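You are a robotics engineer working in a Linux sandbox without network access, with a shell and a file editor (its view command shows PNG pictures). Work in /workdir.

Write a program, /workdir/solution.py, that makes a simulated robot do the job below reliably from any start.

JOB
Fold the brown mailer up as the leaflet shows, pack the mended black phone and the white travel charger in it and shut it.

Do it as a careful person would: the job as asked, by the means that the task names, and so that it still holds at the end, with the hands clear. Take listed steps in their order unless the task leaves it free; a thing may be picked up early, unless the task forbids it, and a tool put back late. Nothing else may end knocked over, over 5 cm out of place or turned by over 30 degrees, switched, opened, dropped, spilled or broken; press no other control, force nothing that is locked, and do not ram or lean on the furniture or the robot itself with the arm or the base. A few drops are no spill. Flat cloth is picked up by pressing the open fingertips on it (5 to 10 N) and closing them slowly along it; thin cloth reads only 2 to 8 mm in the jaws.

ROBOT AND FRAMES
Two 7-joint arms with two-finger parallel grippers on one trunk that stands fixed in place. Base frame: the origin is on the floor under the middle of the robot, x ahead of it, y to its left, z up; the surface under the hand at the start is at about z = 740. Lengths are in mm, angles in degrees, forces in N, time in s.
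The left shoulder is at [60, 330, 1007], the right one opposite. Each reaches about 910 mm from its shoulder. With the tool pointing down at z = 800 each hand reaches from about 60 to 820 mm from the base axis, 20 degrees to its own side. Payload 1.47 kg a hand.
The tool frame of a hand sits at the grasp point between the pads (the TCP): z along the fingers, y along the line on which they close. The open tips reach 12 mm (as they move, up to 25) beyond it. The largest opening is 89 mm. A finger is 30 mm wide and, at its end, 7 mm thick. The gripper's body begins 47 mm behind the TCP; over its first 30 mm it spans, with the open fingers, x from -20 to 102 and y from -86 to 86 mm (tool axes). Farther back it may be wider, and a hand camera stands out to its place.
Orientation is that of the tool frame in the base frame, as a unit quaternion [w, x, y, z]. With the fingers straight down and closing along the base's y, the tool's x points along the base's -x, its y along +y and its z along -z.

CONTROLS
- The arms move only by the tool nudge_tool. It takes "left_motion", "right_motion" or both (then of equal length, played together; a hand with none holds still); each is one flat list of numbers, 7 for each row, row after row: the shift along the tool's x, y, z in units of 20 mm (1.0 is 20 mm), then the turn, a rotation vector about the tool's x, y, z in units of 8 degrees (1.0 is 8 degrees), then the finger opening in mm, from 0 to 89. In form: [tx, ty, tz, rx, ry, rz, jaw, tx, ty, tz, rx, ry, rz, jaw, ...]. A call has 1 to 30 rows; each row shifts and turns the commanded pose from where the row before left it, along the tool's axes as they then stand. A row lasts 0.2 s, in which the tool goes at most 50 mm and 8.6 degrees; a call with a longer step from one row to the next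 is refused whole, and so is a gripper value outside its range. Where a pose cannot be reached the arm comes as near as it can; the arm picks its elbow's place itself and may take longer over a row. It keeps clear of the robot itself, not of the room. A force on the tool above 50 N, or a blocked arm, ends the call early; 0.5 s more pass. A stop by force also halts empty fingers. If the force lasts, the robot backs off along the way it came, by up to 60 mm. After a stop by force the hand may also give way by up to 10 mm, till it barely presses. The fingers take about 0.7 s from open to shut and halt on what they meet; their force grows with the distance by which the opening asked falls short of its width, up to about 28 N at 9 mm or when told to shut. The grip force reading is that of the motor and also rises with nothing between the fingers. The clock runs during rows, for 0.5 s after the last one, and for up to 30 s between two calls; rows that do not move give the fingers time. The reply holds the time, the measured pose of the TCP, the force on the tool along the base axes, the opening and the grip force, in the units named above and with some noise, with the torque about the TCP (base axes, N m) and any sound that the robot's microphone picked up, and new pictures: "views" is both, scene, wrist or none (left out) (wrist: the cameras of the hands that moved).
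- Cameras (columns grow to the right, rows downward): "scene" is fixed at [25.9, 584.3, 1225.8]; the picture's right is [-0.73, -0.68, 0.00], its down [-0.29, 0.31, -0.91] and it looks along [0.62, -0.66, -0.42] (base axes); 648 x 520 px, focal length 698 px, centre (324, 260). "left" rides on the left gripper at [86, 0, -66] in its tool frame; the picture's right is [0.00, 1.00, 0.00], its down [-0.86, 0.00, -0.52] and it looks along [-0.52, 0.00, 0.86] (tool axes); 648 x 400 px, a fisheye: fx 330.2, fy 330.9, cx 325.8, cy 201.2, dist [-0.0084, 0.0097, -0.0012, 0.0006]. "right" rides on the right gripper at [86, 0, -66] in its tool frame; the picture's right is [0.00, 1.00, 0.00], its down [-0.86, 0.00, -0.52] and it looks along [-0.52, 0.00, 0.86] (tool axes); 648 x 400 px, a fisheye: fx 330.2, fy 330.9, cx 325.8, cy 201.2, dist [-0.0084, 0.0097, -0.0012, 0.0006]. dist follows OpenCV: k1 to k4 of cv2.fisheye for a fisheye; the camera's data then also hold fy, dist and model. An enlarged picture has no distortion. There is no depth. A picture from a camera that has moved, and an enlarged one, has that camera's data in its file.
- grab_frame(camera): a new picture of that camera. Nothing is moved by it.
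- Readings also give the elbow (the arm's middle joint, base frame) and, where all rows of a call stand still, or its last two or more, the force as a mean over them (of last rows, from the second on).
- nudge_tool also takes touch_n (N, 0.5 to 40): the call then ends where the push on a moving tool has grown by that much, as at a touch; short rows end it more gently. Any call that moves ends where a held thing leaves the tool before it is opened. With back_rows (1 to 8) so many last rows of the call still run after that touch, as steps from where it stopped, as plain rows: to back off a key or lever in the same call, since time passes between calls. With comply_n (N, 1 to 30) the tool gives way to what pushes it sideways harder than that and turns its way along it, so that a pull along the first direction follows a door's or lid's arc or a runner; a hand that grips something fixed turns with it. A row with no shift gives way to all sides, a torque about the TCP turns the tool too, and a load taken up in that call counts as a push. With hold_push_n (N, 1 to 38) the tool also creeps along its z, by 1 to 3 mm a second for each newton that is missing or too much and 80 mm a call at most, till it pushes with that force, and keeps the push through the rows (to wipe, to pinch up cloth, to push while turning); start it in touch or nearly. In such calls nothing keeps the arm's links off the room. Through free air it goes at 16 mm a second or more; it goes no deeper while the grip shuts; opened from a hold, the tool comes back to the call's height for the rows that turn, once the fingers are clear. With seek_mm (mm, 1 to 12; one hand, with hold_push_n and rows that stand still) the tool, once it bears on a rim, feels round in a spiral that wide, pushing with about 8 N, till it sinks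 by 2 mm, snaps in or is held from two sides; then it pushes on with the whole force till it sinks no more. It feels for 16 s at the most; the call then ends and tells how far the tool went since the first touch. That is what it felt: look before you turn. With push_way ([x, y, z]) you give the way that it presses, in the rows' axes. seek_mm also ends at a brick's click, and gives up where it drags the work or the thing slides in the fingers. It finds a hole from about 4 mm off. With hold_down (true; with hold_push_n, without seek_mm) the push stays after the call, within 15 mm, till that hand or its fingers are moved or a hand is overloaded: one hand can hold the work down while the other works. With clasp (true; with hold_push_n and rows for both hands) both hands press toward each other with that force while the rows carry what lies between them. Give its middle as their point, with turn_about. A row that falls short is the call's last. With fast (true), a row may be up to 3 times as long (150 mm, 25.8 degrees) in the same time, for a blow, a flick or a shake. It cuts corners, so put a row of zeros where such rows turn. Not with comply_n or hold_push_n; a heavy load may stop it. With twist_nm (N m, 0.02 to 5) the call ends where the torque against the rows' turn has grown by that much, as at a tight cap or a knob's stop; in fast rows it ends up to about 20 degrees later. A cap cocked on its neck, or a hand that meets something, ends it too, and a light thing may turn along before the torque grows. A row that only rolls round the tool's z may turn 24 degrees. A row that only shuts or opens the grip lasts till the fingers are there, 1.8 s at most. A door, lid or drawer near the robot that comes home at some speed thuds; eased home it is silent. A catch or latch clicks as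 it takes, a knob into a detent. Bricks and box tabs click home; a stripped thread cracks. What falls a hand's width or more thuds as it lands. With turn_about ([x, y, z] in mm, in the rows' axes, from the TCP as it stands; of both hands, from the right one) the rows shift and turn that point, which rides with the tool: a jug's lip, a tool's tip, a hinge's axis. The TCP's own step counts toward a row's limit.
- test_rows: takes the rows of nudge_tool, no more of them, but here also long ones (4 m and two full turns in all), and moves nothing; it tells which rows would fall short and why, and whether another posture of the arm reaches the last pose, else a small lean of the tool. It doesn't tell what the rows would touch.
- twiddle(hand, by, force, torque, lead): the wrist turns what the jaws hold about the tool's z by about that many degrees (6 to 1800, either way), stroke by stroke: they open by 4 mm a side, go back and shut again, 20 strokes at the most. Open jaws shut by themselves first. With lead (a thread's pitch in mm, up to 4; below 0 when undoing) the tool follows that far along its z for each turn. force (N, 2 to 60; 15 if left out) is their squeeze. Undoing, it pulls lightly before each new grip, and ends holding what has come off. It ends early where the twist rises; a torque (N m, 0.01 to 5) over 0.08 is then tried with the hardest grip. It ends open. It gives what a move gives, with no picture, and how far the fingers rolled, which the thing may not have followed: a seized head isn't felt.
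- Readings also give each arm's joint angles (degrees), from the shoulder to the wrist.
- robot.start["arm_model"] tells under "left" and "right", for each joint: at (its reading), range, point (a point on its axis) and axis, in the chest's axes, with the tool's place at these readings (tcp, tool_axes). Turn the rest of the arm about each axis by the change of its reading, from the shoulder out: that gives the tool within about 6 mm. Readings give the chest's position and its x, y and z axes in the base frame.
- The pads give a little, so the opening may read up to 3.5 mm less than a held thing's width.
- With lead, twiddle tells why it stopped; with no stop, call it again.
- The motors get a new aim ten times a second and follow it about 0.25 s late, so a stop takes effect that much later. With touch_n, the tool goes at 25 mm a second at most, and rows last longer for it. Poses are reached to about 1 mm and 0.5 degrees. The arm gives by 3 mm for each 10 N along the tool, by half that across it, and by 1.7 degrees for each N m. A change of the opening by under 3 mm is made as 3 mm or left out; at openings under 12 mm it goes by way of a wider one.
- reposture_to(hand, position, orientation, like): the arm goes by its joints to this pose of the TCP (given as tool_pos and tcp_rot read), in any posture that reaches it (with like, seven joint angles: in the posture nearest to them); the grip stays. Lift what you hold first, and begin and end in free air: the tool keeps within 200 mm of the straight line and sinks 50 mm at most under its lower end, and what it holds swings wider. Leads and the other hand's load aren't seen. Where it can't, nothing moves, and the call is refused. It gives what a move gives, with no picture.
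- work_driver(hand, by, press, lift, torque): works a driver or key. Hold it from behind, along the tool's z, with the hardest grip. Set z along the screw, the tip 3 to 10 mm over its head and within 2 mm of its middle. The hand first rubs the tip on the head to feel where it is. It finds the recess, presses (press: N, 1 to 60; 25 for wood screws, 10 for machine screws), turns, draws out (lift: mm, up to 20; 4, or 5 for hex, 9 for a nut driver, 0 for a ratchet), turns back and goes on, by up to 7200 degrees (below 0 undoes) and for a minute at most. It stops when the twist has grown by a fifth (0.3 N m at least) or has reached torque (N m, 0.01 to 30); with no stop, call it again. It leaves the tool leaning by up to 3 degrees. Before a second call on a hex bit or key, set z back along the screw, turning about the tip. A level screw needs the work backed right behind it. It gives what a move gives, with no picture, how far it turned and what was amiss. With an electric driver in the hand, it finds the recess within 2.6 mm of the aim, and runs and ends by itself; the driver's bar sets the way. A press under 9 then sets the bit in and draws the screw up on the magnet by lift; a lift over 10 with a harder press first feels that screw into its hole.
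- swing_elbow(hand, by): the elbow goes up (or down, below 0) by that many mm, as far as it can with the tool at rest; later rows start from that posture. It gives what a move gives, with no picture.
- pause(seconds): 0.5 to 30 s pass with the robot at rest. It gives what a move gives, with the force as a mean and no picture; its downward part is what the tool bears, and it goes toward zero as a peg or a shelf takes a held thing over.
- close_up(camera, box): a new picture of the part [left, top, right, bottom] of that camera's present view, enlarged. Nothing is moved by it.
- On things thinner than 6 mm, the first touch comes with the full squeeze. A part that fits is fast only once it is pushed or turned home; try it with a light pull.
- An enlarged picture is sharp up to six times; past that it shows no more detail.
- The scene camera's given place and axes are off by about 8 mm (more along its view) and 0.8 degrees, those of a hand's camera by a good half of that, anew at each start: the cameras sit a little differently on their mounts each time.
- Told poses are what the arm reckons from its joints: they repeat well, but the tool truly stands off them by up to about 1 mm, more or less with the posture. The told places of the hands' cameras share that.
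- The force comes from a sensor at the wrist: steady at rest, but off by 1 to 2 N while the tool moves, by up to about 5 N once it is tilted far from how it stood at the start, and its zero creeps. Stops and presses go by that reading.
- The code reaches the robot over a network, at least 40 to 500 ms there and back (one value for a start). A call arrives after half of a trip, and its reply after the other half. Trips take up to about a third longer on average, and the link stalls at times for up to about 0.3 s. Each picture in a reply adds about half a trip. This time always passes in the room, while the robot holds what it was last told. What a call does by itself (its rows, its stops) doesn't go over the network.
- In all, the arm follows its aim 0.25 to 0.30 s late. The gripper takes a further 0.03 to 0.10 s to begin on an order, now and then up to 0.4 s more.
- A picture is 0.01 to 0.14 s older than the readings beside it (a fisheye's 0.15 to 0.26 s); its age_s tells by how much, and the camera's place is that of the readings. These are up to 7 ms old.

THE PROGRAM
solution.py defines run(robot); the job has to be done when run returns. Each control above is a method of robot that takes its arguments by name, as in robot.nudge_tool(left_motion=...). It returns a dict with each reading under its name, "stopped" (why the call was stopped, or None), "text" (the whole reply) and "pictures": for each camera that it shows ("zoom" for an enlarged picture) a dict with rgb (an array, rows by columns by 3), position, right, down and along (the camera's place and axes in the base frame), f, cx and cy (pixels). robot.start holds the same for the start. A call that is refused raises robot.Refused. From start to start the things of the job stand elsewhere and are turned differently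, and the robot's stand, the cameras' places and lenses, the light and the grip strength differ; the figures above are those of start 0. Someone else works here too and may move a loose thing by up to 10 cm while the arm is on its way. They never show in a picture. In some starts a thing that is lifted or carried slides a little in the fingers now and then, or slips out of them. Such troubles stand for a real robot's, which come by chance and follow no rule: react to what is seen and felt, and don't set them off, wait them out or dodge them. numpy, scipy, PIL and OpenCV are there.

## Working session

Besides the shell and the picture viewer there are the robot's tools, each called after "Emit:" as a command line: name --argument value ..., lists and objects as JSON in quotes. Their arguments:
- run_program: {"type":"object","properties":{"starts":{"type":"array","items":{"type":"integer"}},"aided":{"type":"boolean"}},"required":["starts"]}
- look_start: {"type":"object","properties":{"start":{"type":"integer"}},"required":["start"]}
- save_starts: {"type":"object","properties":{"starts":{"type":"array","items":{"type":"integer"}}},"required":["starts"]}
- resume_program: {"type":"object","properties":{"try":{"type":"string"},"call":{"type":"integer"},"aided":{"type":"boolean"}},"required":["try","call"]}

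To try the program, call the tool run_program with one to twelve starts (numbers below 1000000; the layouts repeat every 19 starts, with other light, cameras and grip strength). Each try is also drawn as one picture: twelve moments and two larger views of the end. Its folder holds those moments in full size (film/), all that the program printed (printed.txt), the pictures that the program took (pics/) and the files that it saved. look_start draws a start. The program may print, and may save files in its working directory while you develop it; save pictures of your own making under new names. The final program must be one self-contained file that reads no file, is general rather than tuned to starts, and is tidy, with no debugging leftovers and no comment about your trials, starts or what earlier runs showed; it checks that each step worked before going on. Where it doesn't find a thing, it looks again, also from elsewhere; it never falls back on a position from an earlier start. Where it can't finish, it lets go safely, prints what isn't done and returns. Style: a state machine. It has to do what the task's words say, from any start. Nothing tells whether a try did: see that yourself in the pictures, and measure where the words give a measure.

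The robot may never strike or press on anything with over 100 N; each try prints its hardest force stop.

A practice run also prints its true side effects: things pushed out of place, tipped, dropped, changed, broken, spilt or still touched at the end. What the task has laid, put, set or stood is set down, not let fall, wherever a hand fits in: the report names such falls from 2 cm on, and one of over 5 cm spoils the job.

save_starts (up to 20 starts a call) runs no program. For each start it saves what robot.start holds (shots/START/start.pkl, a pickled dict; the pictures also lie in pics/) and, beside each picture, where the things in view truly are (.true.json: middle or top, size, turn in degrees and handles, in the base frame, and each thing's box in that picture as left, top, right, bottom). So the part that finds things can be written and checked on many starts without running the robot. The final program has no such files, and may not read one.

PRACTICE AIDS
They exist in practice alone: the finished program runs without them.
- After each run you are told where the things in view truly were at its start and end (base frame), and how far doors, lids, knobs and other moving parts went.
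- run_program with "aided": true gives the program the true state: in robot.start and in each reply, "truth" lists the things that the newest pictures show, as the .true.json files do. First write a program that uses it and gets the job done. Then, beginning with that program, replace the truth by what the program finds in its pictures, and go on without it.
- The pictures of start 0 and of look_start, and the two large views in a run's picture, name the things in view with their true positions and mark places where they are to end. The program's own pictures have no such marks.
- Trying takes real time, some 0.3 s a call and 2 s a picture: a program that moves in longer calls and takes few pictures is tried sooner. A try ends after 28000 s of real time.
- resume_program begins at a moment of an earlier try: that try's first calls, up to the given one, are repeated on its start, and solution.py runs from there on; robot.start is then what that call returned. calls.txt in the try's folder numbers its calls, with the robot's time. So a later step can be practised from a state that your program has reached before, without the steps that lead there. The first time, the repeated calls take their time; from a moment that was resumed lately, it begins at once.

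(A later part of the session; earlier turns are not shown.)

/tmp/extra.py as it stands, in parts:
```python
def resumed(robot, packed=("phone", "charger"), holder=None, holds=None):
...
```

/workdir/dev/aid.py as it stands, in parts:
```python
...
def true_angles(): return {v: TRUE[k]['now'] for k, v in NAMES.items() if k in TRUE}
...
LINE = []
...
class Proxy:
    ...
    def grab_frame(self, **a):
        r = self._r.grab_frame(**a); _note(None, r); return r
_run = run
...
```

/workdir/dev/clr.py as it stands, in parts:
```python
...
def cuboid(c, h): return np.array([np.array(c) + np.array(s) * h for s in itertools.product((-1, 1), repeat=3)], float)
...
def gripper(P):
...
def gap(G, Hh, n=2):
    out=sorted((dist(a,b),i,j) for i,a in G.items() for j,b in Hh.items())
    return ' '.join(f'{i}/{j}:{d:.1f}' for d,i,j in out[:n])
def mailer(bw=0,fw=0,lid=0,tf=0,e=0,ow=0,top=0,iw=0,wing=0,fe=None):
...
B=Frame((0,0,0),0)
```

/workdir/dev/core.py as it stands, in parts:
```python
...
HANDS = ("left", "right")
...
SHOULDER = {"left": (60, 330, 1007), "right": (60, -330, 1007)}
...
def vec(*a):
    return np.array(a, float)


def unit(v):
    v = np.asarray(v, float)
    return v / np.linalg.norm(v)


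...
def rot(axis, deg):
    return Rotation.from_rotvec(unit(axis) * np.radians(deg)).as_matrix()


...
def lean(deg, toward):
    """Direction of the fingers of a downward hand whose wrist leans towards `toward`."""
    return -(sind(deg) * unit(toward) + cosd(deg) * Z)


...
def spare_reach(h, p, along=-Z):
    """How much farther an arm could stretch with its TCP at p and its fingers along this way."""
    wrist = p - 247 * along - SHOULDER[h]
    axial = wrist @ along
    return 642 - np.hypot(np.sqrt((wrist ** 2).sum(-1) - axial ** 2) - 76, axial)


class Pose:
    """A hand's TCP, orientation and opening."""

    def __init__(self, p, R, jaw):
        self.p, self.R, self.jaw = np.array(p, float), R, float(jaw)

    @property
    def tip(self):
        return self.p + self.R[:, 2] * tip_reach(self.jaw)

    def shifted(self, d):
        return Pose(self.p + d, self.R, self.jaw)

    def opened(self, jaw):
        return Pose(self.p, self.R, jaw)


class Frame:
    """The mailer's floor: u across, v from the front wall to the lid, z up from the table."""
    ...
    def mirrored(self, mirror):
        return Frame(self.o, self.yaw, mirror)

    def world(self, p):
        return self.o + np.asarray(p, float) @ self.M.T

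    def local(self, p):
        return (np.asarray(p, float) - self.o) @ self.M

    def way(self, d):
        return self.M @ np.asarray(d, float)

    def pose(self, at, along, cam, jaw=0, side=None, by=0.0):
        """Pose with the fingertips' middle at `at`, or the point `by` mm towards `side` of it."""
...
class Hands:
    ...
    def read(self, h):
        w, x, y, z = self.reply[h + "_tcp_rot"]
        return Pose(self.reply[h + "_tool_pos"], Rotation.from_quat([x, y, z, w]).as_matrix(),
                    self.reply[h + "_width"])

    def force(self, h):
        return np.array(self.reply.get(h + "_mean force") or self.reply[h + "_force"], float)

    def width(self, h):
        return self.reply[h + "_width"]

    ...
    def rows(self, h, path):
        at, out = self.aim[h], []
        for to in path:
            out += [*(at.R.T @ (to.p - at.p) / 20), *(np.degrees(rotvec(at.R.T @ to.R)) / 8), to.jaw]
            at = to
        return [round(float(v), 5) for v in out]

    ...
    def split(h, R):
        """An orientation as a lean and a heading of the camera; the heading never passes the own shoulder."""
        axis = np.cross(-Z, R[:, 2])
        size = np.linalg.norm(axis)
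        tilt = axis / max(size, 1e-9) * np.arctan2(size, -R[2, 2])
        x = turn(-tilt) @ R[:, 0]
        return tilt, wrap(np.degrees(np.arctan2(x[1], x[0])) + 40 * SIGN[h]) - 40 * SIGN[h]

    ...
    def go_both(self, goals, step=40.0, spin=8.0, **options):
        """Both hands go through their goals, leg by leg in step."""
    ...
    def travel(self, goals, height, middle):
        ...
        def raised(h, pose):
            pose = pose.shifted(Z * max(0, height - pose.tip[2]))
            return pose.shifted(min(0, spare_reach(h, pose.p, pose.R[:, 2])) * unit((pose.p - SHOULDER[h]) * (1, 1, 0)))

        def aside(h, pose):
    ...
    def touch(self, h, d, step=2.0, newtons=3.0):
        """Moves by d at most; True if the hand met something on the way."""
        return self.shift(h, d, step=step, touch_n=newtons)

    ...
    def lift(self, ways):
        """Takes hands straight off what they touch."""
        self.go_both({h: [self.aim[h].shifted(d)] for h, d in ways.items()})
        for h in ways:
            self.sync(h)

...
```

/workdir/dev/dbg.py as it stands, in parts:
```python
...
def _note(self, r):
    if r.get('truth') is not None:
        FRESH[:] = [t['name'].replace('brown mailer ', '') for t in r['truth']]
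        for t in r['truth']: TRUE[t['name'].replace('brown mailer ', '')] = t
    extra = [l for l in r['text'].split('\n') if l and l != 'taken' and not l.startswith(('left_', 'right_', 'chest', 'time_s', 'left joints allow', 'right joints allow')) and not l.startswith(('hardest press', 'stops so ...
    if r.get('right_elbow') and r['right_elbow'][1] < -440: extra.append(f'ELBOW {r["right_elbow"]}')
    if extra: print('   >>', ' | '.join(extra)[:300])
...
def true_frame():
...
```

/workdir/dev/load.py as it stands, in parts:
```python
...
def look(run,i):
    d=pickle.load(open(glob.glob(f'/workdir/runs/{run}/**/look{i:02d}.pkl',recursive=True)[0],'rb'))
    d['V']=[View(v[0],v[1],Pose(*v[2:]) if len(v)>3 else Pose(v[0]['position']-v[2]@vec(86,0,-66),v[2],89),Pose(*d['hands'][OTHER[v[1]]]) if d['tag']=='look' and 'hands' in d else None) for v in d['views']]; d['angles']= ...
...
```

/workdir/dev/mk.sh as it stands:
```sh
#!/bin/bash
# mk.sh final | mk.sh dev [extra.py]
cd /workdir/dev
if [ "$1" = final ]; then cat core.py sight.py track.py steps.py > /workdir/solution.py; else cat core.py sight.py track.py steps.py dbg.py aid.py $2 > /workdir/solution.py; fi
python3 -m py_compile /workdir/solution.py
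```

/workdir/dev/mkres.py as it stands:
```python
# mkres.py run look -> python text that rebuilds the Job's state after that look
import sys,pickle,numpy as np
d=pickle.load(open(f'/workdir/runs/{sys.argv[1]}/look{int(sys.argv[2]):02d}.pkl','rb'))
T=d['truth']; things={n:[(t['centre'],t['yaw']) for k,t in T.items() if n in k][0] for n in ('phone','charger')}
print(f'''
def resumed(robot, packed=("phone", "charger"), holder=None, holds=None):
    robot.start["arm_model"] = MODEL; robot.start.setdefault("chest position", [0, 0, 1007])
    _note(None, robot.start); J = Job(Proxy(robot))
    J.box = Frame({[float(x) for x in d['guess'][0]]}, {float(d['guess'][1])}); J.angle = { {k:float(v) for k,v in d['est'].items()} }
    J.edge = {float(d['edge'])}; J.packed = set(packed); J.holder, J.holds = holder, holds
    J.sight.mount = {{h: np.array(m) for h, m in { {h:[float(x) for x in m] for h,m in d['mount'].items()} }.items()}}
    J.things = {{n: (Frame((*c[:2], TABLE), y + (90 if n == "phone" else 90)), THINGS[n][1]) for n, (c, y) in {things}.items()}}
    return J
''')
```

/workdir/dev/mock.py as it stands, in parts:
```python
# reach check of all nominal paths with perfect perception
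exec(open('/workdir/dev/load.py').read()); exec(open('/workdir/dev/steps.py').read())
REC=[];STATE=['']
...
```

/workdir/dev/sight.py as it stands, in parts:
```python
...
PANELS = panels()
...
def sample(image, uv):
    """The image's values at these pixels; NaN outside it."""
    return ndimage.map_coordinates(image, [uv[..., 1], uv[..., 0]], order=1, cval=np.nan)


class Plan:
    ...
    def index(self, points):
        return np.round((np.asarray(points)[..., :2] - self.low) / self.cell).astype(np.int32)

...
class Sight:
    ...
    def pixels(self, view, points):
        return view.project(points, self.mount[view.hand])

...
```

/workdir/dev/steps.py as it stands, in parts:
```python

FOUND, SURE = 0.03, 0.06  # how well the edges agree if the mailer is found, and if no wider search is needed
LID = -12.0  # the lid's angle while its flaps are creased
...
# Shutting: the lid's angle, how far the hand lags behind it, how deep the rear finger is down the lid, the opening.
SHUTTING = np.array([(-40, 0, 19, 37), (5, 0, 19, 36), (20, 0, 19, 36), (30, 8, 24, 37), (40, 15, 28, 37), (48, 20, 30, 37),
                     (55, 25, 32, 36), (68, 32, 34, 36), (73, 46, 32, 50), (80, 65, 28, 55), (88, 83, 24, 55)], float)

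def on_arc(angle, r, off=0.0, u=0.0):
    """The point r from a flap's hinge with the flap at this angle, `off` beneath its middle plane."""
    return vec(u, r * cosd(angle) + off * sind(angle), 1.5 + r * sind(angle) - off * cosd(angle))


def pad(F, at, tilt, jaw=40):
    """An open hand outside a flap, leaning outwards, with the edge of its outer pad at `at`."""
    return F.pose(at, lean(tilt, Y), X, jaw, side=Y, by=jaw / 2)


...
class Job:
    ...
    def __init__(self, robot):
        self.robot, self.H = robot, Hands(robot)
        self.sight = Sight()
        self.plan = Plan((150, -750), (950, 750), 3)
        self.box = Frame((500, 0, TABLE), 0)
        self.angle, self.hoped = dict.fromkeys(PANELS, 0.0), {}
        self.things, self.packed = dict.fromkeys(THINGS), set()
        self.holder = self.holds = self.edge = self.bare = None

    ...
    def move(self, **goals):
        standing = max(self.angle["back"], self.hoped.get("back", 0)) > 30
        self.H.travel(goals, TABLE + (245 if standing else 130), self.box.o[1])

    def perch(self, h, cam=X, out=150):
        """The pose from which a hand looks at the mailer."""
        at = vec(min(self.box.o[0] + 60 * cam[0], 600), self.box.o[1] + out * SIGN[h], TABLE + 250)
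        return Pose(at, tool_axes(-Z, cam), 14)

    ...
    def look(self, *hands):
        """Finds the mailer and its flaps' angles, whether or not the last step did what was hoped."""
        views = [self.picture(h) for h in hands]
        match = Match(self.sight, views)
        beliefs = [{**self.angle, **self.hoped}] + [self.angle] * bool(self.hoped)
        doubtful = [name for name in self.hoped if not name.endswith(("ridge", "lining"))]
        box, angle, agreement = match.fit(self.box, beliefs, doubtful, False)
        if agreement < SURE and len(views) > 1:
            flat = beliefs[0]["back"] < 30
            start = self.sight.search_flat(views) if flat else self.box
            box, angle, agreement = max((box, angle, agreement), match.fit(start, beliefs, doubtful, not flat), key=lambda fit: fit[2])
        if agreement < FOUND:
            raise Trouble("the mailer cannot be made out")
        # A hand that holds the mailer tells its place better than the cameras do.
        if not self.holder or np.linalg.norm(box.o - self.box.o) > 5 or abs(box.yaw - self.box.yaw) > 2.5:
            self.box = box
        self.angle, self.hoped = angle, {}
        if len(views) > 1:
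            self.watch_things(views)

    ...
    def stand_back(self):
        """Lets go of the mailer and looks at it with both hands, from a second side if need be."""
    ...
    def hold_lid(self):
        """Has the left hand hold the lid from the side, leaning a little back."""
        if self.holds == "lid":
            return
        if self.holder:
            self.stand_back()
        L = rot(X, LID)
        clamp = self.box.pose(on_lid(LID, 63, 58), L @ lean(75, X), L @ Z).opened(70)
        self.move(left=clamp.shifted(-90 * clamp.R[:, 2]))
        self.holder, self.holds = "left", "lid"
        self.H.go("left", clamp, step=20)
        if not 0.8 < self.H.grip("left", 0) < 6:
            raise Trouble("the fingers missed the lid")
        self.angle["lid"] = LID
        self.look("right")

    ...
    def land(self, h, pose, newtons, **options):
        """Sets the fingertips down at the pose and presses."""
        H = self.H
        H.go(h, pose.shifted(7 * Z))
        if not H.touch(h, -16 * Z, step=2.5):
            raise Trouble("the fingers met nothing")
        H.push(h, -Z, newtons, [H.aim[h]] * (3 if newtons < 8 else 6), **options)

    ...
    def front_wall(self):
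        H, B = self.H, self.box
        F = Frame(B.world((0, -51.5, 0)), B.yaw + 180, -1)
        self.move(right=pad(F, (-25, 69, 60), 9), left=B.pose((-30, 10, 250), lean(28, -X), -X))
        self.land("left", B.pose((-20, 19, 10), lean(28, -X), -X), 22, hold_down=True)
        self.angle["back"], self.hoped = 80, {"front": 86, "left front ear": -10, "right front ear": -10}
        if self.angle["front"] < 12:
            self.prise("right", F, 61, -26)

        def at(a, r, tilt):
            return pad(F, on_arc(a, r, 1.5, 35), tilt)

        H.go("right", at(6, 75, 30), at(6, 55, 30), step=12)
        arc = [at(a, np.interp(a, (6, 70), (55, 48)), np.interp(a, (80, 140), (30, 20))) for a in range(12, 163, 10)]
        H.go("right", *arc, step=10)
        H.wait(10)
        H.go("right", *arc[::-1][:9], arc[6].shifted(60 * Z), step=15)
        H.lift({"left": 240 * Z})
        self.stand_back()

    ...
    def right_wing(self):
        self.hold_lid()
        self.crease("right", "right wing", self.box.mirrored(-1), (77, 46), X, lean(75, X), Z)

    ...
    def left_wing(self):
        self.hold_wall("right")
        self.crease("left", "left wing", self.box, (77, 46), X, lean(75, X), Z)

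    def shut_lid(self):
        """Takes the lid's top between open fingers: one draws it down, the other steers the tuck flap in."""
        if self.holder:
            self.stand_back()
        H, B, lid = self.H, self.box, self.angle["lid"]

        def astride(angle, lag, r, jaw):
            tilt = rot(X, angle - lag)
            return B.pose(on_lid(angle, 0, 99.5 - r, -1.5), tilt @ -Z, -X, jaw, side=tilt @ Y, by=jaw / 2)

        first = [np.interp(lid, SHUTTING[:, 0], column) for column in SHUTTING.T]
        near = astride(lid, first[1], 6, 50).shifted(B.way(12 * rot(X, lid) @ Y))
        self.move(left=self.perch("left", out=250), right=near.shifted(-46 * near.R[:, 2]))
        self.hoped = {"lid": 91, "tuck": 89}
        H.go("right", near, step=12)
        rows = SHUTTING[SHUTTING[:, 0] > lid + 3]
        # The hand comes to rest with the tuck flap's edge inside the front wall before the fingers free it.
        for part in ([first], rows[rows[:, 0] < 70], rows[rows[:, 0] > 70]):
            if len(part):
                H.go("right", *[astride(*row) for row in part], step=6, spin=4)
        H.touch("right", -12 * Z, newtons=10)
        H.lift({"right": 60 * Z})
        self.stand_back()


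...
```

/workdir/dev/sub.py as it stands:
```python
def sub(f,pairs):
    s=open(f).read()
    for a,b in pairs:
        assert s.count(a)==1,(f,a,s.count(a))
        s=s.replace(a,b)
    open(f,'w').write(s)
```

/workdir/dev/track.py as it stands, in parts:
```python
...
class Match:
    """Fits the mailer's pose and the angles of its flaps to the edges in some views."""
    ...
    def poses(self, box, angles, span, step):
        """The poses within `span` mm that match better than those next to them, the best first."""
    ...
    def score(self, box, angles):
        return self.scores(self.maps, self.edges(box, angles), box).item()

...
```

```bash
cd /workdir/dev; cat > /tmp/p4.py <<'E'
exec(open('/workdir/dev/load.py').read())
cv2.setNumThreads(1)
def ncc(d,B,lid):
    u,s=np.meshgrid(np.arange(-70,70.),np.arange(8,92.)); P=B.world(vec(0,51.5,62.5)+np.dstack([u,1.5+0*u,s])@rot(X,lid).T)
    a=[]
    for v in d['V']:
        im=sample(v.grey,d['S'].pixels(v,P)); im=np.nan_to_num(im,nan=np.nanmedian(im)); im=ndimage.gaussian_filter(im,1.5)-ndimage.gaussian_filter(im,8); a.append(im.ravel())
    return np.corrcoef(*a)[0,1]
for a in sys.argv[1:]:
    run,i=a.split(':'); d=look(run,int(i)); d['V']=V=[v for v in d['V'] if 'dist' in v.data]
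    M=Match(d['S'],V); A=d['angles']; B=M.poses(d['B'],A,3,.75)[0]
    print(a,d['step'],round(A['lid']),round(A['tuck']),'score',round(M.score(B,A)))
    for t in (89,180):
        p={x:M.score(B,{**A,'lid':x,'tuck':t}) for x in range(-24,93,2)}; top=sorted(p,key=p.get)[::-1][:5]
        print('   tuck',t,' '.join(f'{x}:{p[x]:.0f}' for x in top))
    p={x:ncc(d,B,x) for x in range(40,100,2)}; top=sorted(p,key=p.get)[::-1][:3]; print('   ncc',' '.join(f'{x}:{p[x]:.2f}' for x in top),'at90',round(p[90],2))
E
python3 /tmp/p4.py 043_start36:0 041_start36:39 041_start36:41 039_start3:41 039_start3:43 041_start21:39 041_start33:34 041_start26:35 041_start26:34
```

```text
043_start36:0  52 12 score 31
   tuck 89 50:4 52:3 46:2 48:2 70:1
   tuck 180 52:11 50:6 44:3 70:2 74:2
   ncc 62:0.44 64:0.44 54:0.43 at90 0.17
041_start36:39 shut_lid 50 88 score 46
   tuck 89 50:48 52:15 48:13 56:7 54:7
   tuck 180 50:8 52:-3 92:-6 80:-7 78:-7
   ncc 54:0.71 52:0.66 56:0.66 at90 0.35
041_start36:41 shut_lid 51 71 score 42
   tuck 89 50:18 56:6 52:6 44:3 68:2
   tuck 180 52:8 50:7 74:0 88:-0 72:-1
   ncc 54:0.65 56:0.62 58:0.58 at90 0.23
039_start3:41 shut_lid 72 103 score 35
   tuck 89 72:33 74:23 70:17 34:12 42:11
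   tuck 180 72:37 74:25 70:15 54:10 90:10
   ncc 74:0.99 76:0.94 72:0.92 at90 0.74
039_start3:43 shut_lid 91 89 score 28
   tuck 89 92:28 90:27 46:20 88:19 36:17
   tuck 180 92:32 90:29 88:20 62:19 -24:15
   ncc 92:0.99 94:0.96 90:0.95 at90 0.95
041_start21:39 shut_lid 91 89 score 36
   tuck 89 92:37 44:34 90:33 88:26 86:23
   tuck 180 92:42 90:37 60:29 88:28 62:27
   ncc 94:0.98 92:0.95 96:0.95 at90 0.86
041_start33:34 shut_lid 91 88 score 34
   tuck 89 92:34 90:33 44:29 88:25 82:21
   tuck 180 92:38 90:33 66:25 88:24 64:23
   ncc 92:0.99 90:0.95 94:0.95 at90 0.95
041_start26:35 shut_lid 91 89 score 36
   tuck 89 92:36 90:34 88:28 44:25 86:24
   tuck 180 92:40 90:36 88:29 86:21 60:20
   ncc 92:0.90 90:0.89 94:0.85 at90 0.89
041_start26:34 shut_lid -14 87 score 68
   tuck 89 -14:62 -16:56 -12:40 -18:32 8:22
   tuck 180 -14:49 -16:46 -12:39 -18:38 -20:28
   ncc 98:0.27 96:0.24 94:0.21 at90 0.18
```

```bash
cd /workdir/dev; python3 - <<'E'
from sub import sub
sub('steps.py',[
('FOUND, SURE = 0.03, 0.06','FOUND, SURE = 0.042, 0.06'),
('self.angle, self.hoped = dict.fromkeys(PANELS, 0.0), {}','self.angle, self.hoped, self.feared = dict.fromkeys(PANELS, 0.0), {}, {}'),
('''        beliefs = [{**self.angle, **self.hoped}] + [self.angle] * bool(self.hoped)
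''','''        beliefs = [{**self.angle, **self.hoped}] + [{**self.angle, **self.feared}] * bool(self.hoped)
'''),
('''        self.angle, self.hoped = angle, {}
''','''        self.angle, self.hoped, self.feared = angle, {}, {}
'''),
('''        self.hoped = {"lid": 91, "tuck": 89}
''','''        self.hoped, self.feared = {"lid": 91, "tuck": 89}, {"lid": 51, "tuck": 180}
'''),
('''        self.move(right=pad(F, (-25, 69, 60), 9), left=B.pose((-30, 10, 250), lean(28, -X), -X))
        self.land("left", B.pose((-20, 19, 10), lean(28, -X), -X), 22, hold_down=True)
''','''        self.move(right=pad(F, (-25, 110, 60), 9), left=B.pose((-20, -16, 30), lean(28, -X), -X))
        self.land("left", B.pose((-20, 19, 10), lean(28, -X), -X), 22, hold_down=True)
'''),
('L @ lean(75, X), L @ Z).opened(70)','L @ lean(75, X), -L @ Z).opened(70)'),
('self.box.mirrored(-1), (77, 46), X, lean(75, X), Z)','self.box.mirrored(-1), (77, 46), X, lean(75, X), -Z)'),
('self.box, (77, 46), X, lean(75, X), Z)','self.box, (77, 46), X, lean(75, X), -Z)'),
])
E
cat > /tmp/c1.py <<'E'
exec(open('/workdir/dev/clr.py').read())
def on_lid(angle, u, s, d=0.0): return vec(u, 51.5, 62.5) + rot(X, angle) @ vec(0, -d, s)
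CREASE = ((-22, 66, 46), (-22, 42, 46), (20, 36, 48), (34, 18, 52), (38, -4, 52), (35, -18, 42), (26, -29, 30),(15, -34, 18), (38, 10, 52), (38, 70, 52))
M=mailer(90,90,-12,27,89,90,90,90,0); M={k:v for k,v in M.items() if 'wing' not in k}; M['table']=cuboid((0,0,-10),vec(500,500,10)); L=rot(X,-12)
for tilt in (75,):
  for ahead,out,jaw in CREASE:
    P=B.pose(on_lid(-12,77,46)+L@(X*out-Y*(ahead-jaw/2)),L@lean(tilt,X),-L@Z,jaw); G=gripper(P)
    print(tilt,ahead,out,gap({k:G[k] for k in('cam','strut','rear')},M,3))
G=gripper(B.pose(on_lid(-12,63,58),L@lean(75,X),-L@Z)); print(gap({k:G[k] for k in('cam','strut','rear')},M,3))
# front wall: two hands
F=Frame((0,-51.5,0),180,-1); M=mailer(90,0,-11,27,-30,fe=0)
for v,z in ((-16,250),(-16,140),(-16,30),(19,17)):
    G=gripper(B.pose((-20,v,z),lean(28,-X),-X)); print(v,z,gap(G,{k:M[k] for k in ('lid','tf','wing-','bw')}),'|',gap(G,gripper(pad(F,(-25,110,60),9,X))),'|',gap(G,gripper(pad(F,(-26,68,7),9,X))))
E
python3 /tmp/c1.py; awk '$2>650 && $2<666' /workdir/runs/041_start36/calls.txt | tr '\n' ';'
```

```text
75 -22 66 cam/table:19.1 strut/table:35.1 rear/table:150.4
75 -22 42 cam/table:19.1 strut/table:35.1 cam/ow+:133.1
75 20 36 cam/table:27.5 strut/table:43.4 cam/ow+:125.2
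75 34 18 cam/table:29.9 strut/table:45.7 cam/ow+:107.5
75 38 -4 cam/table:30.7 strut/table:46.5 cam/ow+:86.3
75 35 -18 cam/table:31.4 strut/table:47.3 cam/ow+:73.9
75 26 -29 cam/table:31.1 strut/table:46.9 cam/ow+:64.1
75 15 -34 cam/table:30.1 strut/table:46.0 cam/ow+:59.5
75 38 10 cam/table:30.7 strut/table:46.5 cam/ow+:99.9
75 38 70 cam/table:30.7 strut/table:46.5 cam/ow+:156.3
cam/table:40.3 strut/table:56.1 cam/ow+:78.4
-16 250 pad1/tf:69.8 fing1/tf:70.9 | body/wrist:72.7 outer-1/wrist:87.3 | body/wrist:40.8 outer-1/wrist:55.2
-16 140 body/tf:16.4 outer1/tf:29.5 | body/body:45.5 body/outer-1:52.8 | body/wrist:24.5 body/body:34.2
-16 30 body/lid:17.6 body/wing-:18.1 | body/outer-1:28.7 body/fing-1:30.8 | body/body:0.0 body/outer-1:0.8
19 17 fing1/bw:0.0 outer1/bw:0.0 | body/outer-1:63.4 body/fing-1:65.7 | body/outer-1:22.6 body/body:25.3
310 651.3 s nudge_tool;311 652.4 s nudge_tool;312 656.7 s nudge_tool;313 658.2 s nudge_tool;314 660.8 s reposture_to;315 662.5 s nudge_tool;316 662.7 s grab_frame;317 663.0 s grab_frame;318 665.6 s nudge_tool;
```

```bash
cd /workdir/dev; cat >> mkres.py <<'E'
print('''
def carry_on(J):
    global Job
    J.survey = lambda: None; Job = lambda robot: J; _run(None)
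''')
E
python3 mkres.py 041_start36 27 > /tmp/res.py; cat > /tmp/x2.py <<'E'
def run(robot):
    J = resumed(robot); J.angle['tuck'] = 56
    call = J.H.call; last = {}
    def traced(control, **a):
        call(control, **a); r = J.H.reply
        for h in HANDS:
            q = np.round(r[h + '_joint angles'])
            if STEP[0] in ('right_wing', 'left_wing') and np.abs(q - last.get(h, 0)).max() > 12: print('  ', control[:5], h[0], q, np.round(r[h + '_elbow'])); last[h] = q
    J.H.call = traced
    carry_on(J)
E
cat /tmp/res.py /tmp/x2.py > /tmp/extra.py; ./mk.sh dev /tmp/extra.py
```

```text
(no output)
```

Emit:
resume_program --try "041_start36" --call 317 --aided true

```text
start 36: the program ran to its end; ended at 868 s after 86 calls; force stops 0; side effects: none; picture: runs/044_start36/film.png
truly, at the start (base frame, mm): brown mailer middle [567.0, 75.0, 741.0], turned -144.0 degrees; mended black phone middle [704.0, -238.0, 748.0], turned 140.0 degrees; brown mailer inside top [569.0, 72.0, 743.0], turned -144.0 degrees; white travel charger middle [652.0, 436.0, 751.0], turned 131.0 degrees; brown mailer front wall middle [519.0, 141.0, 741.0], turned to 0.0 degrees (shut 90.0, open 0.0); brown mailer left front ear middle [606.0, 203.0, 741.0], turned to -0.0 degrees (shut 90.0, open 0.0); brown mailer right front ear middle [432.0, 77.0, 741.0], turned to -0.0 degrees (shut 90.0, open 0.0); brown mailer left outer wall middle [663.0, 145.0, 741.0], turned to -0.0 degrees (shut 90.0, open 0.0); brown mailer right inner wall middle [416.0, -34.0, 741.0], turned to -0.0 degrees (shut 90.0, open 0.0); brown mailer right back ear middle [527.0, -53.0, 741.0], turned to 0.0 degrees (shut 90.0, open 0.0); brown mailer left wall top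 middle [690.0, 165.0, 741.0], turned to -0.0 degrees (shut 90.0, open 0.0); brown mailer right wall top middle [443.0, -15.0, 741.0], turned to -0.0 degrees (shut 90.0, open 0.0); brown mailer right lid wing middle [582.0, -115.0, 741.0], turned to 0.0 degrees (shut 90.0, open 0.0); brown mailer right outer wall middle [470.0, 5.0, 741.0], turned to -0.0 degrees (shut 90.0, open 0.0); brown mailer left inner wall middle [717.0, 184.0, 741.0], turned to -0.0 degrees (shut 90.0, open 0.0); brown mailer back wall middle [615.0, 9.0, 741.0], turned to -0.0 degrees (shut 90.0, open 0.0)
truly, at the end (base frame, mm): brown mailer middle [496.0, 31.0, 741.0], turned 85.0 degrees; brown mailer tuck flap middle [539.0, 28.0, 849.0], turned to 87.3 degrees (shut 90.0, open 0.0); brown mailer lid middle [483.0, 32.0, 835.0], turned to 47.7 degrees (shut 90.0, open 0.0); brown mailer left lid wing middle [491.0, -45.0, 819.0], turned to 91.3 degrees (shut 90.0, open 0.0); brown mailer right lid wing middle [504.0, 108.0, 819.0], turned to 89.5 degrees (shut 90.0, open 0.0); brown mailer left wall top middle [488.0, -54.0, 803.0], turned to 85.2 degrees (shut 90.0, open 0.0); brown mailer front wall middle [547.0, 27.0, 772.0], turned to 89.3 degrees (shut 90.0, open 0.0); brown mailer right wall top middle [503.0, 116.0, 803.0], turned to 88.2 degrees (shut 90.0, open 0.0); brown mailer left front ear middle [518.0, -56.0, 771.0], turned to 89.4 degrees (shut 90.0, open 0.0); brown mailer left inner wall middle [489.0, -50.0, 773.0], turned to 94.1 degrees (shut 90.0, open 0.0); brown mailer left outer wall middle [488.0, -57.0, 772.0], turned to 89.6 degrees (shut 90.0, open 0.0); brown mailer back wall middle [445.0, 36.0, 772.0], turned to 91.1 degrees (shut 90.0, open 0.0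); brown mailer right outer wall middle [503.0, 120.0, 772.0], turned to 89.5 degrees (shut 90.0, open 0.0)
truly, parts that move: brown mailer front wall turns from 90 (shut) to 0 (open) degrees: 0 at the start, 0 to 147 on the way, 89.3 at the end; brown mailer left front ear turns from 90 (shut) to 0 (open) degrees: -0 at the start, -27.9 to 154.6 on the way, 89.4 at the end; brown mailer right front ear turns from 90 (shut) to 0 (open) degrees: -0 at the start, -27.9 to 154.3 on the way, 89.4 at the end; brown mailer left outer wall turns from 90 (shut) to 0 (open) degrees: -0 at the start, -0.1 to 90.2 on the way, 89.6 at the end; brown mailer right inner wall turns from 90 (shut) to 0 (open) degrees: -0 at the start, -0.1 to 103.5 on the way, 91.1 at the end; brown mailer right back ear turns from 90 (shut) to 0 (open) degrees: 0 at the start, -56.2 to 152.2 on the way, 89.5 at the end; brown mailer left wall top turns from 90 (shut) to 0 (open) degrees: -0 at the start, -0 to 98.9 on the way, 85.2 at the end; brown mailer right wall top turns from 90 (shut) to 0 (open) degrees: -0 at the start, -0.1 to 98.5 on the way, 88.2 at the end
 329. 1305.]
   nudge l [-18.  16.   0. 146.  67.  82.   3.] [ 184.  371. 1275.]
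   nudge l [ -9.  16.   9. 142.  83.  74.   8.] [ 191.  342. 1274.]
   nudge l [-17.  19.   1. 137.  69.  83.   9.] [ 199.  372. 1267.]
   nudge l [-18.  -2.   0. 138.  67.  92.  27.] [ 102.  343. 1301.]
   repos l [  1.   3.  17. 107.  -1.  70.  18.] [ 125.  314. 1297.]
721 left_wing: L3q10 | L4q11 | L5q12 lw=90
766 shut_lid: L6q11 | L7q-1/2 ERR2,27,0.0 lid=-16(48) tuck=92(87) | L8q-1/8 moved[27. -3.] lid=49 tuck=87
   >> right hand out of reach, approached as far as the arm can: row 6 (row 6: the arm is stretched; short by 23.0 mm and 0.0 degrees)
[862] TROUBLE | l tip[254.3 -36.5 225.5] F[-0.2 -0.   0.2] w13.7 | r tip[ -6.9 -44.3 182.9] F[-0.4  0.2 -0.6] w50.0
836 shut_lid: 
shut_lid: a pose is out of reach
   >> right hand out of reach, approached as far as the arm can: row 1 (row 1: the arm is stretched; short by 34.0 mm and 0.0 degrees)
[864] TROUBLE | l tip[254.3 -36.5 225.6] F[-0.2 -0.1  0.3] w13.7 | r tip[ -8.3 -44.9 184.2] F[-0.5 -0.2 -0.2] w50.0
862 recover: 
recover: a pose is out of reach
   >> right hand out of reach, approached as far as the arm can: row 1 (row 1: the arm is stretched; short by 32.0 mm and 0.0 degrees)
[864] TROUBLE | l tip[254.3 -36.5 225.6] F[-0.2 -0.   0.2] w13.7 | r tip[ -8.4 -45.  186.3] F[-0.3 -0.2 -0.2] w50.0
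864 recover: 
recover: a pose is out of reach
   >> right hand out of reach, approached as far as the arm can: row 1 (row 1: the arm is stretched; short by 34.0 mm and 0.0 degrees)
[865] TROUBLE | l tip[254.3 -36.5 225.6] F[-0.2 -0.1  0.2] w13.7 | r tip[ -8.9 -45.5 187.4] F[-0.2 -0.3 -0.3] w50.0
864 recover: 
recover: a pose is out of reach
   >> right hand out of reach, approached as far as the arm can: row 1 (row 1: the arm is stretched; short by 33.0 mm and 0.0 degrees)
[866] TROUBLE | l tip[254.3 -36.5 225.6] F[-0.2 -0.2  0.3] w13.7 | r tip[ -8.9 -45.3 188.7] F[-0.5 -0.2 -0.4] w50.0
865 recover: 
recover: a pose is out of reach
   >> right hand out of reach, approached as far as the arm can: row 1 (row 1: the arm is stretched; short by 33.0 mm and 0.0 degrees)
[867] TROUBLE | l tip[254.3 -36.5 225.6] F[-0.2 -0.2  0.2] w13.7 | r tip[ -9.9 -45.6 189.2] F[-0.4 -0.3 -0.1] w50.0
866 recover: 
recover: a pose is out of reach
   >> right hand out of reach, approached as far as the arm can: row 1 (row 1: the arm is stretched; short by 32.0 mm and 0.0 degrees)
letting go: a pose is out of reach
Not done: shut lid, and the steps after it.
```

```bash
cd /workdir/runs/044_start36; head -22 printed.txt | cut -c1-160; awk '$2>760 && $2<800' calls.txt | tr '\n' ';'; cd /workdir/dev; python3 - <<'E'
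exec(open('/workdir/dev/load.py').read())
for i in range(9):
    d=look('044_start36',i); T=d['truth']; print(i,d['step'],d['B'].o[:2].round(1),round(d['B'].yaw,1),'est',d['guess'][0][:2].round(1),round(d['guess'][1],1),{k:(round(d['angles'][k]),round(d['est'][k])) for k in ('back','lid','tuck','left wing','right wing') if k in d['fresh']})
E
```

```text
   nudge l [ 18.   3.  -1. 107.   0.  70.  17.] [ 123.  310. 1297.]
   nudge r [ 22.   8.   3. 104.  -0.  68.  25.] [ 144. -294. 1290.]
   repos l [-19.  -4.   0. 140.  65.  93.  28.] [  92.  341. 1303.]
   nudge l [-18.  12.   1. 140.  67.  86.  14.] [ 167.  365. 1282.]
   nudge l [-10.  14.   8. 143.  80.  76.  11.] [ 179.  345. 1279.]
   repos r [ -2. -28.  -1. 163.  83.  76.  34.] [ -30. -328. 1291.]
   nudge r [ -1.   7.  -1. 159.  92.  75.   2.] [ 148. -332. 1291.]
   nudge r [  8.  13.   8. 147. 107.  67.   7.] [ 173. -306. 1281.]
   nudge r [ -2.  11.  -2. 150.  89.  75.   7.] [ 166. -334. 1285.]
   nudge r [ -2. -15.  -2. 152.  82.  76.  32.] [  35. -331. 1304.]
   repos r [ 23.   8.   2. 101.  -0.  72.  25.] [ 143. -293. 1290.]
663 right_wing: L0q10 | L1q10 rw=91
694 tuck_flap: L2q11 tuck=92(88)
   nudge l [-18.  12.   0. 140.  67.  86.  14.] [ 166.  364. 1283.]
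   nudge l [-19.  -4.  -0. 140.  65.  93.  28.] [  91.  341. 1303.]
   repos l [ 18.   3.  -1. 106.   0.  71.  17.] [ 125.  310. 1297.]
   repos r [ 31.  -3.  -3. 113.  -0.  70. 118.] [  93. -314. 1302.]
   nudge r [ 28.  34.   3.  92.  11.  47. 118.] [ 242. -229. 1219.]
   nudge r [ 32.  29.   4. 109.  13.  35. 120.] [ 218. -228. 1237.]
   repos l [-20. -11.  -1. 148.  64.  94.  25.] [  56.  329. 1305.]
   nudge l [-18.  16.   0. 146.  67.  82.   3.] [ 184.  371. 1275.]
   nudge l [ -9.  16.   9. 142.  83.  74.   8.] [ 191.  342. 1274.]
362 760.5 s nudge_tool;363 762.0 s nudge_tool;364 764.3 s reposture_to;365 765.6 s nudge_tool;366 765.8 s grab_frame;367 769.3 s nudge_tool;368 771.5 s nudge_tool;369 774.4 s nudge_tool;370 777.7 s reposture_to;371 779.0 s nudge_tool;372 779.2 s grab_frame;373 779.5 s grab_frame;374 782.3 s nudge_tool;375 785.5 s reposture_to;376 787.5 s nudge_tool;377 789.0 s nudge_tool;378 790.4 s nudge_tool;379 796.3 s nudge_tool;380 799.0 s nudge_tool;0 right_wing [470.7  33. ] 85.9 est [469.3  33.7] 85.7 {'back': (89, 90), 'lid': (-12, -12), 'tuck': (56, 56), 'left wing': (0, 0), 'right wing': (1, 0)}
1 right_wing [470.4  33.2] 85.9 est [469.3  33.7] 85.7 {'back': (90, 90), 'lid': (-12, -12), 'tuck': (56, 56), 'left wing': (0, 0), 'right wing': (91, 91)}
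2 tuck_flap [470.2  33.2] 85.9 est [469.3  33.7] 85.7 {'back': (90, 90), 'lid': (-12, -14), 'tuck': (88, 92), 'left wing': (0, 0), 'right wing': (91, 91)}
3 left_wing [470.  33.] 85.7 est [469.7  34.1] 85.5 {'lid': (-12, -14), 'tuck': (88, 92), 'left wing': (0, 0), 'right wing': (91, 91)}
4 left_wing [469.  34.] 85.2 est [469.7  34.1] 85.5 {'back': (90, 90)}
5 left_wing [468.6  33.8] 85.0 est [469.7  34.1] 85.5 {'back': (89, 90)}
6 shut_lid [468.7  34. ] 85.1 est [469.3  34.9] 85.1 {'lid': (-12, -16), 'tuck': (87, 92), 'left wing': (90, 90), 'right wing': (91, 91)}
7 shut_lid [495.7  31. ] 85.1 est [469.3  34.9] 85.1 {'lid': (48, -16), 'tuck': (87, 92), 'left wing': (90, 90), 'right wing': (91, 91)}
8 shut_lid [495.7  31. ] 85.1 est [496.3  31.9] 84.6 {'lid': (48, 49), 'tuck': (87, 87), 'left wing': (90, 90), 'right wing': (91, 91)}
```

```bash
cd /workdir/dev; python3 - <<'E'
from sub import sub
sub('core.py',[
('''class Pose:
''','''def within_reach(h, pose):
    """The pose, drawn towards the shoulder as far as need be."""
    return pose.shifted(min(0, spare_reach(h, pose.p, pose.R[:, 2])) * unit((pose.p - SHOULDER[h]) * (1, 1, 0)))


class Pose:
'''),
('''            pose = pose.shifted(Z * max(0, height - pose.tip[2]))
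            return pose.shifted(min(0, spare_reach(h, pose.p, pose.R[:, 2])) * unit((pose.p - SHOULDER[h]) * (1, 1, 0)))
''','''            return within_reach(h, pose.shifted(Z * max(0, height - pose.tip[2])))
'''),
('self.go_both({h: [self.aim[h].shifted(d)] for h, d in ways.items()})','self.go_both({h: [within_reach(h, self.aim[h].shifted(d))] for h, d in ways.items()})'),
])
s=open('steps.py').read()
a=s.index('SHUTTING = '); b=s.index('\n\n\ndef on_arc')
s=s[:a]+'''SHUTTING = np.array([(-40, 0, 19, 36), (5, 0, 19, 36), (20, 0, 19, 36), (30, 8, 24, 36), (40, 15, 28, 36), (48, 20, 30, 36),
                     (55, 25, 32, 36), (68, 36, 34, 36), (73, 57, 33, 36), (79, 79, 32, 42), (88, 96, 32, 42)])
# The same for setting the fingers astride the lid, and how far the rear one stays off it.
ASTRIDE = np.array([(0, 0, 6, 50, 12), (50, 45, 35, 60, 3), (70, 56, 33, 46, 3), (88, 96, 32, 46, 3)])'''+s[b:]
a=s.index('        def astride('); b=s.index('        H.touch("right", -12 * Z, newtons=10)')
s=s[:a]+'''        def astride(angle, lag, r, jaw, off=0):
            tilt = rot(X, angle - lag)
            return B.pose(on_lid(angle, 0, 99.5 - r, -1.5 - off), tilt @ -Z, -X, jaw, side=tilt @ Y, by=jaw / 2)

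        near, first = (astride(lid, *[np.interp(lid, rows[:, 0], c) for c in rows.T[1:]]) for rows in (ASTRIDE, SHUTTING))
        self.move(left=self.perch("left", out=250), right=near.shifted(-46 * near.R[:, 2]))
        self.hoped, self.feared = {"lid": 91, "tuck": 89}, {"lid": 51, "tuck": 180}
        H.go("right", near, step=12)
        H.go("right", first, step=6, spin=4)
        H.go("right", first, *[astride(*row) for row in SHUTTING if row[0] > lid + 3], step=6, spin=4)
'''+s[b:]
open('steps.py','w').write(s)
E
python3 mkres.py 041_start36 38 > /tmp/res.py; cat > /tmp/x2.py <<'E'
def run(robot):
    J = resumed(robot); self = J
    H, B, lid = self.H, self.box, self.angle["lid"]
    def show(tag):
        _note(None, robot.grab_frame(camera='left')); T = true_angles(); F = true_frame()
        print(tag, 'lid', T['lid'], 'tuck', T['tuck'], 'box', J.box.local(F.o)[:2], 'tip', J.box.local(H.read('right').tip), 'F', H.force('right') @ B.M, H.width('right'))
    def astride(angle, lag, r, jaw):
        tilt = rot(X, angle - lag)
        return B.pose(on_lid(angle, 0, 99.5 - r, -1.5), tilt @ -Z, -X, jaw, side=tilt @ Y, by=jaw / 2)
    if OLD:
        near = astride(lid, 0, 6, 50).shifted(B.way(12 * rot(X, lid) @ Y))
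        self.move(left=self.perch("left", out=250), right=near.shifted(-46 * near.R[:, 2]))
        H.go("right", near, step=12)
        H.go("right", *[astride(*row) for row in ((lid, 0, 19, 36), *SHUTTING[1:7], (68, 32, 34, 36))], step=6, spin=4); show('68')
        H.go("right", *[astride(*row) for row in ((73, 46, 32, 50), (80, 65, 28, 55), (88, 83, 24, 55))], step=6, spin=4); show('88')
        H.touch("right", -12 * Z, newtons=10); show('press')
        H.lift({"right": 60 * Z}); show('lift')
        J.hoped, J.feared = {"lid": 91, "tuck": 89}, {"lid": 51, "tuck": 180}; J.stand_back(); print(LINE); LINE.clear()
    go = H.go
    def traced(h, *a, **k):
        r = go(h, *a, **k); show('go'); return r
    H.go = traced
    for _ in range(2):
        if J.angle['lid'] < 85: J.shut_lid()
E
(echo OLD=True; cat /tmp/res.py /tmp/x2.py) > /tmp/extra.py; ./mk.sh dev /tmp/extra.py
```

```text
(no output)
```

Emit:
resume_program --try "041_start36" --call 407 --aided true

```text
start 36: the program ran to its end; ended at 892 s after 17 calls; force stops 0; side effects: pressed on wallx- with the arm or base; picture: runs/045_start36/film.png
truly, at the start (base frame, mm): brown mailer middle [567.0, 75.0, 741.0], turned -144.0 degrees; mended black phone middle [704.0, -238.0, 748.0], turned 140.0 degrees; brown mailer inside top [569.0, 72.0, 743.0], turned -144.0 degrees; white travel charger middle [652.0, 436.0, 751.0], turned 131.0 degrees; brown mailer front wall middle [519.0, 141.0, 741.0], turned to 0.0 degrees (shut 90.0, open 0.0); brown mailer left front ear middle [606.0, 203.0, 741.0], turned to -0.0 degrees (shut 90.0, open 0.0); brown mailer right front ear middle [432.0, 77.0, 741.0], turned to -0.0 degrees (shut 90.0, open 0.0); brown mailer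 left outer wall middle [663.0, 145.0, 741.0], turned to -0.0 degrees (shut 90.0, open 0.0); brown mailer right inner wall middle [416.0, -34.0, 741.0], turned to -0.0 degrees (shut 90.0, open 0.0); brown mailer right back ear middle [527.0, -53.0, 741.0], turned to 0.0 degrees (shut 90.0, open 0.0); brown mailer left wall top middle [690.0, 165.0, 741.0], turned to -0.0 degrees (shut 90.0, open 0.0); brown mailer right wall top middle [443.0, -15.0, 741.0], turned to -0.0 degrees (shut 90.0, open 0.0); brown mailer right lid wing middle [582.0, -115.0, 741.0], turned to 0.0 degrees (shut 90.0, open 0.0); brown mailer right outer wall middle [470.0, 5.0, 741.0], turned to -0.0 degrees (shut 90.0, open 0.0); brown mailer left inner wall middle [717.0, 184.0, 741.0], turned to -0.0 degrees (shut 90.0, open 0.0); brown mailer back wall middle [615.0, 9.0, 741.0], turned to -0.0 degrees (shut 90.0, open 0.0)
truly, at the end (base frame, mm): brown mailer right wall top middle [502.0, 112.0, 803.0], turned to 88.1 degrees (shut 90.0, open 0.0); brown mailer left wall top middle [486.0, -58.0, 803.0], turned to 85.2 degrees (shut 90.0, open 0.0); brown mailer left lid wing middle [486.0, -50.0, 779.0], turned to 89.7 degrees (shut 90.0, open 0.0); brown mailer right lid wing middle [501.0, 104.0, 779.0], turned to 90.1 degrees (shut 90.0, open 0.0); brown mailer right outer wall middle [502.0, 115.0, 772.0], turned to 89.5 degrees (shut 90.0, open 0.0); brown mailer left outer wall middle [486.0, -61.0, 772.0], turned to 89.6 degrees (shut 90.0, open 0.0); brown mailer left inner wall middle [486.0, -54.0, 773.0], turned to 94.1 degrees (shut 90.0, open 0.0); brown mailer right inner wall middle [502.0, 108.0, 773.0], turned to 91.2 degrees (shut 90.0, open 0.0); brown mailer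 lid middle [494.0, 27.0, 801.0], turned to 90.0 degrees (shut 90.0, open 0.0); brown mailer tuck flap middle [543.0, 23.0, 773.0], turned to 89.6 degrees (shut 90.0, open 0.0); brown mailer front wall middle [546.0, 22.0, 772.0], turned to 89.2 degrees (shut 90.0, open 0.0); brown mailer back wall middle [443.0, 32.0, 772.0], turned to 91.2 degrees (shut 90.0, open 0.0)
truly, parts that move: brown mailer front wall turns from 90 (shut) to 0 (open) degrees: 0 at the start, 0 to 90 on the way, 89.2 at the end; brown mailer left front ear turns from 90 (shut) to 0 (open) degrees: -0 at the start, -0 to -0 on the way, -0 at the end; brown mailer right front ear turns from 90 (shut) to 0 (open) degrees: -0 at the start, -0 to -0 on the way, -0 at the end; brown mailer left outer wall turns from 90 (shut) to 0 (open) degrees: -0 at the start, -0 to 89.6 on the way, 89.6 at the end; brown mailer right inner wall turns from 90 (shut) to 0 (open) degrees: -0 at the start, -0 to 91.2 on the way, 91.2 at the end; brown mailer right back ear turns from 90 (shut) to 0 (open) degrees: 0 at the start, 0 to 0 on the way, 0 at the end; brown mailer left wall top turns from 90 (shut) to 0 (open) degrees: -0 at the start, -0 to 85.2 on the way, 85.2 at the end; brown mailer right wall top turns from 90 (shut) to 0 (open) degrees: -0 at the start, -0 to 88.2 on the way, 88.1 at the end
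68 lid 64.7 tuck 117.9 box [-1.9  0. ] tip [ -0.8 -23.9  79.1] F [ 0.1 -2.   3.1] 36.7
88 lid 85.4 tuck 93.9 box [ -1.8 -24.7] tip [ -0.4 -51.3  64.4] F [0.2 0.7 1.2] 55.1
press lid 91.4 tuck 89.4 box [ -1.8 -24.7] tip [ -0.6 -51.6  59.1] F [-0.3  0.3  1.8] 55.1
lift lid 90.0 tuck 89.6 box [ -1.8 -24.3] tip [ -1.1 -50.5 118.4] F [-0.1 -0.2 -0.3] 54.7
['L0q-1/6 moved[25. -3.] lid=92 tuck=89']
```

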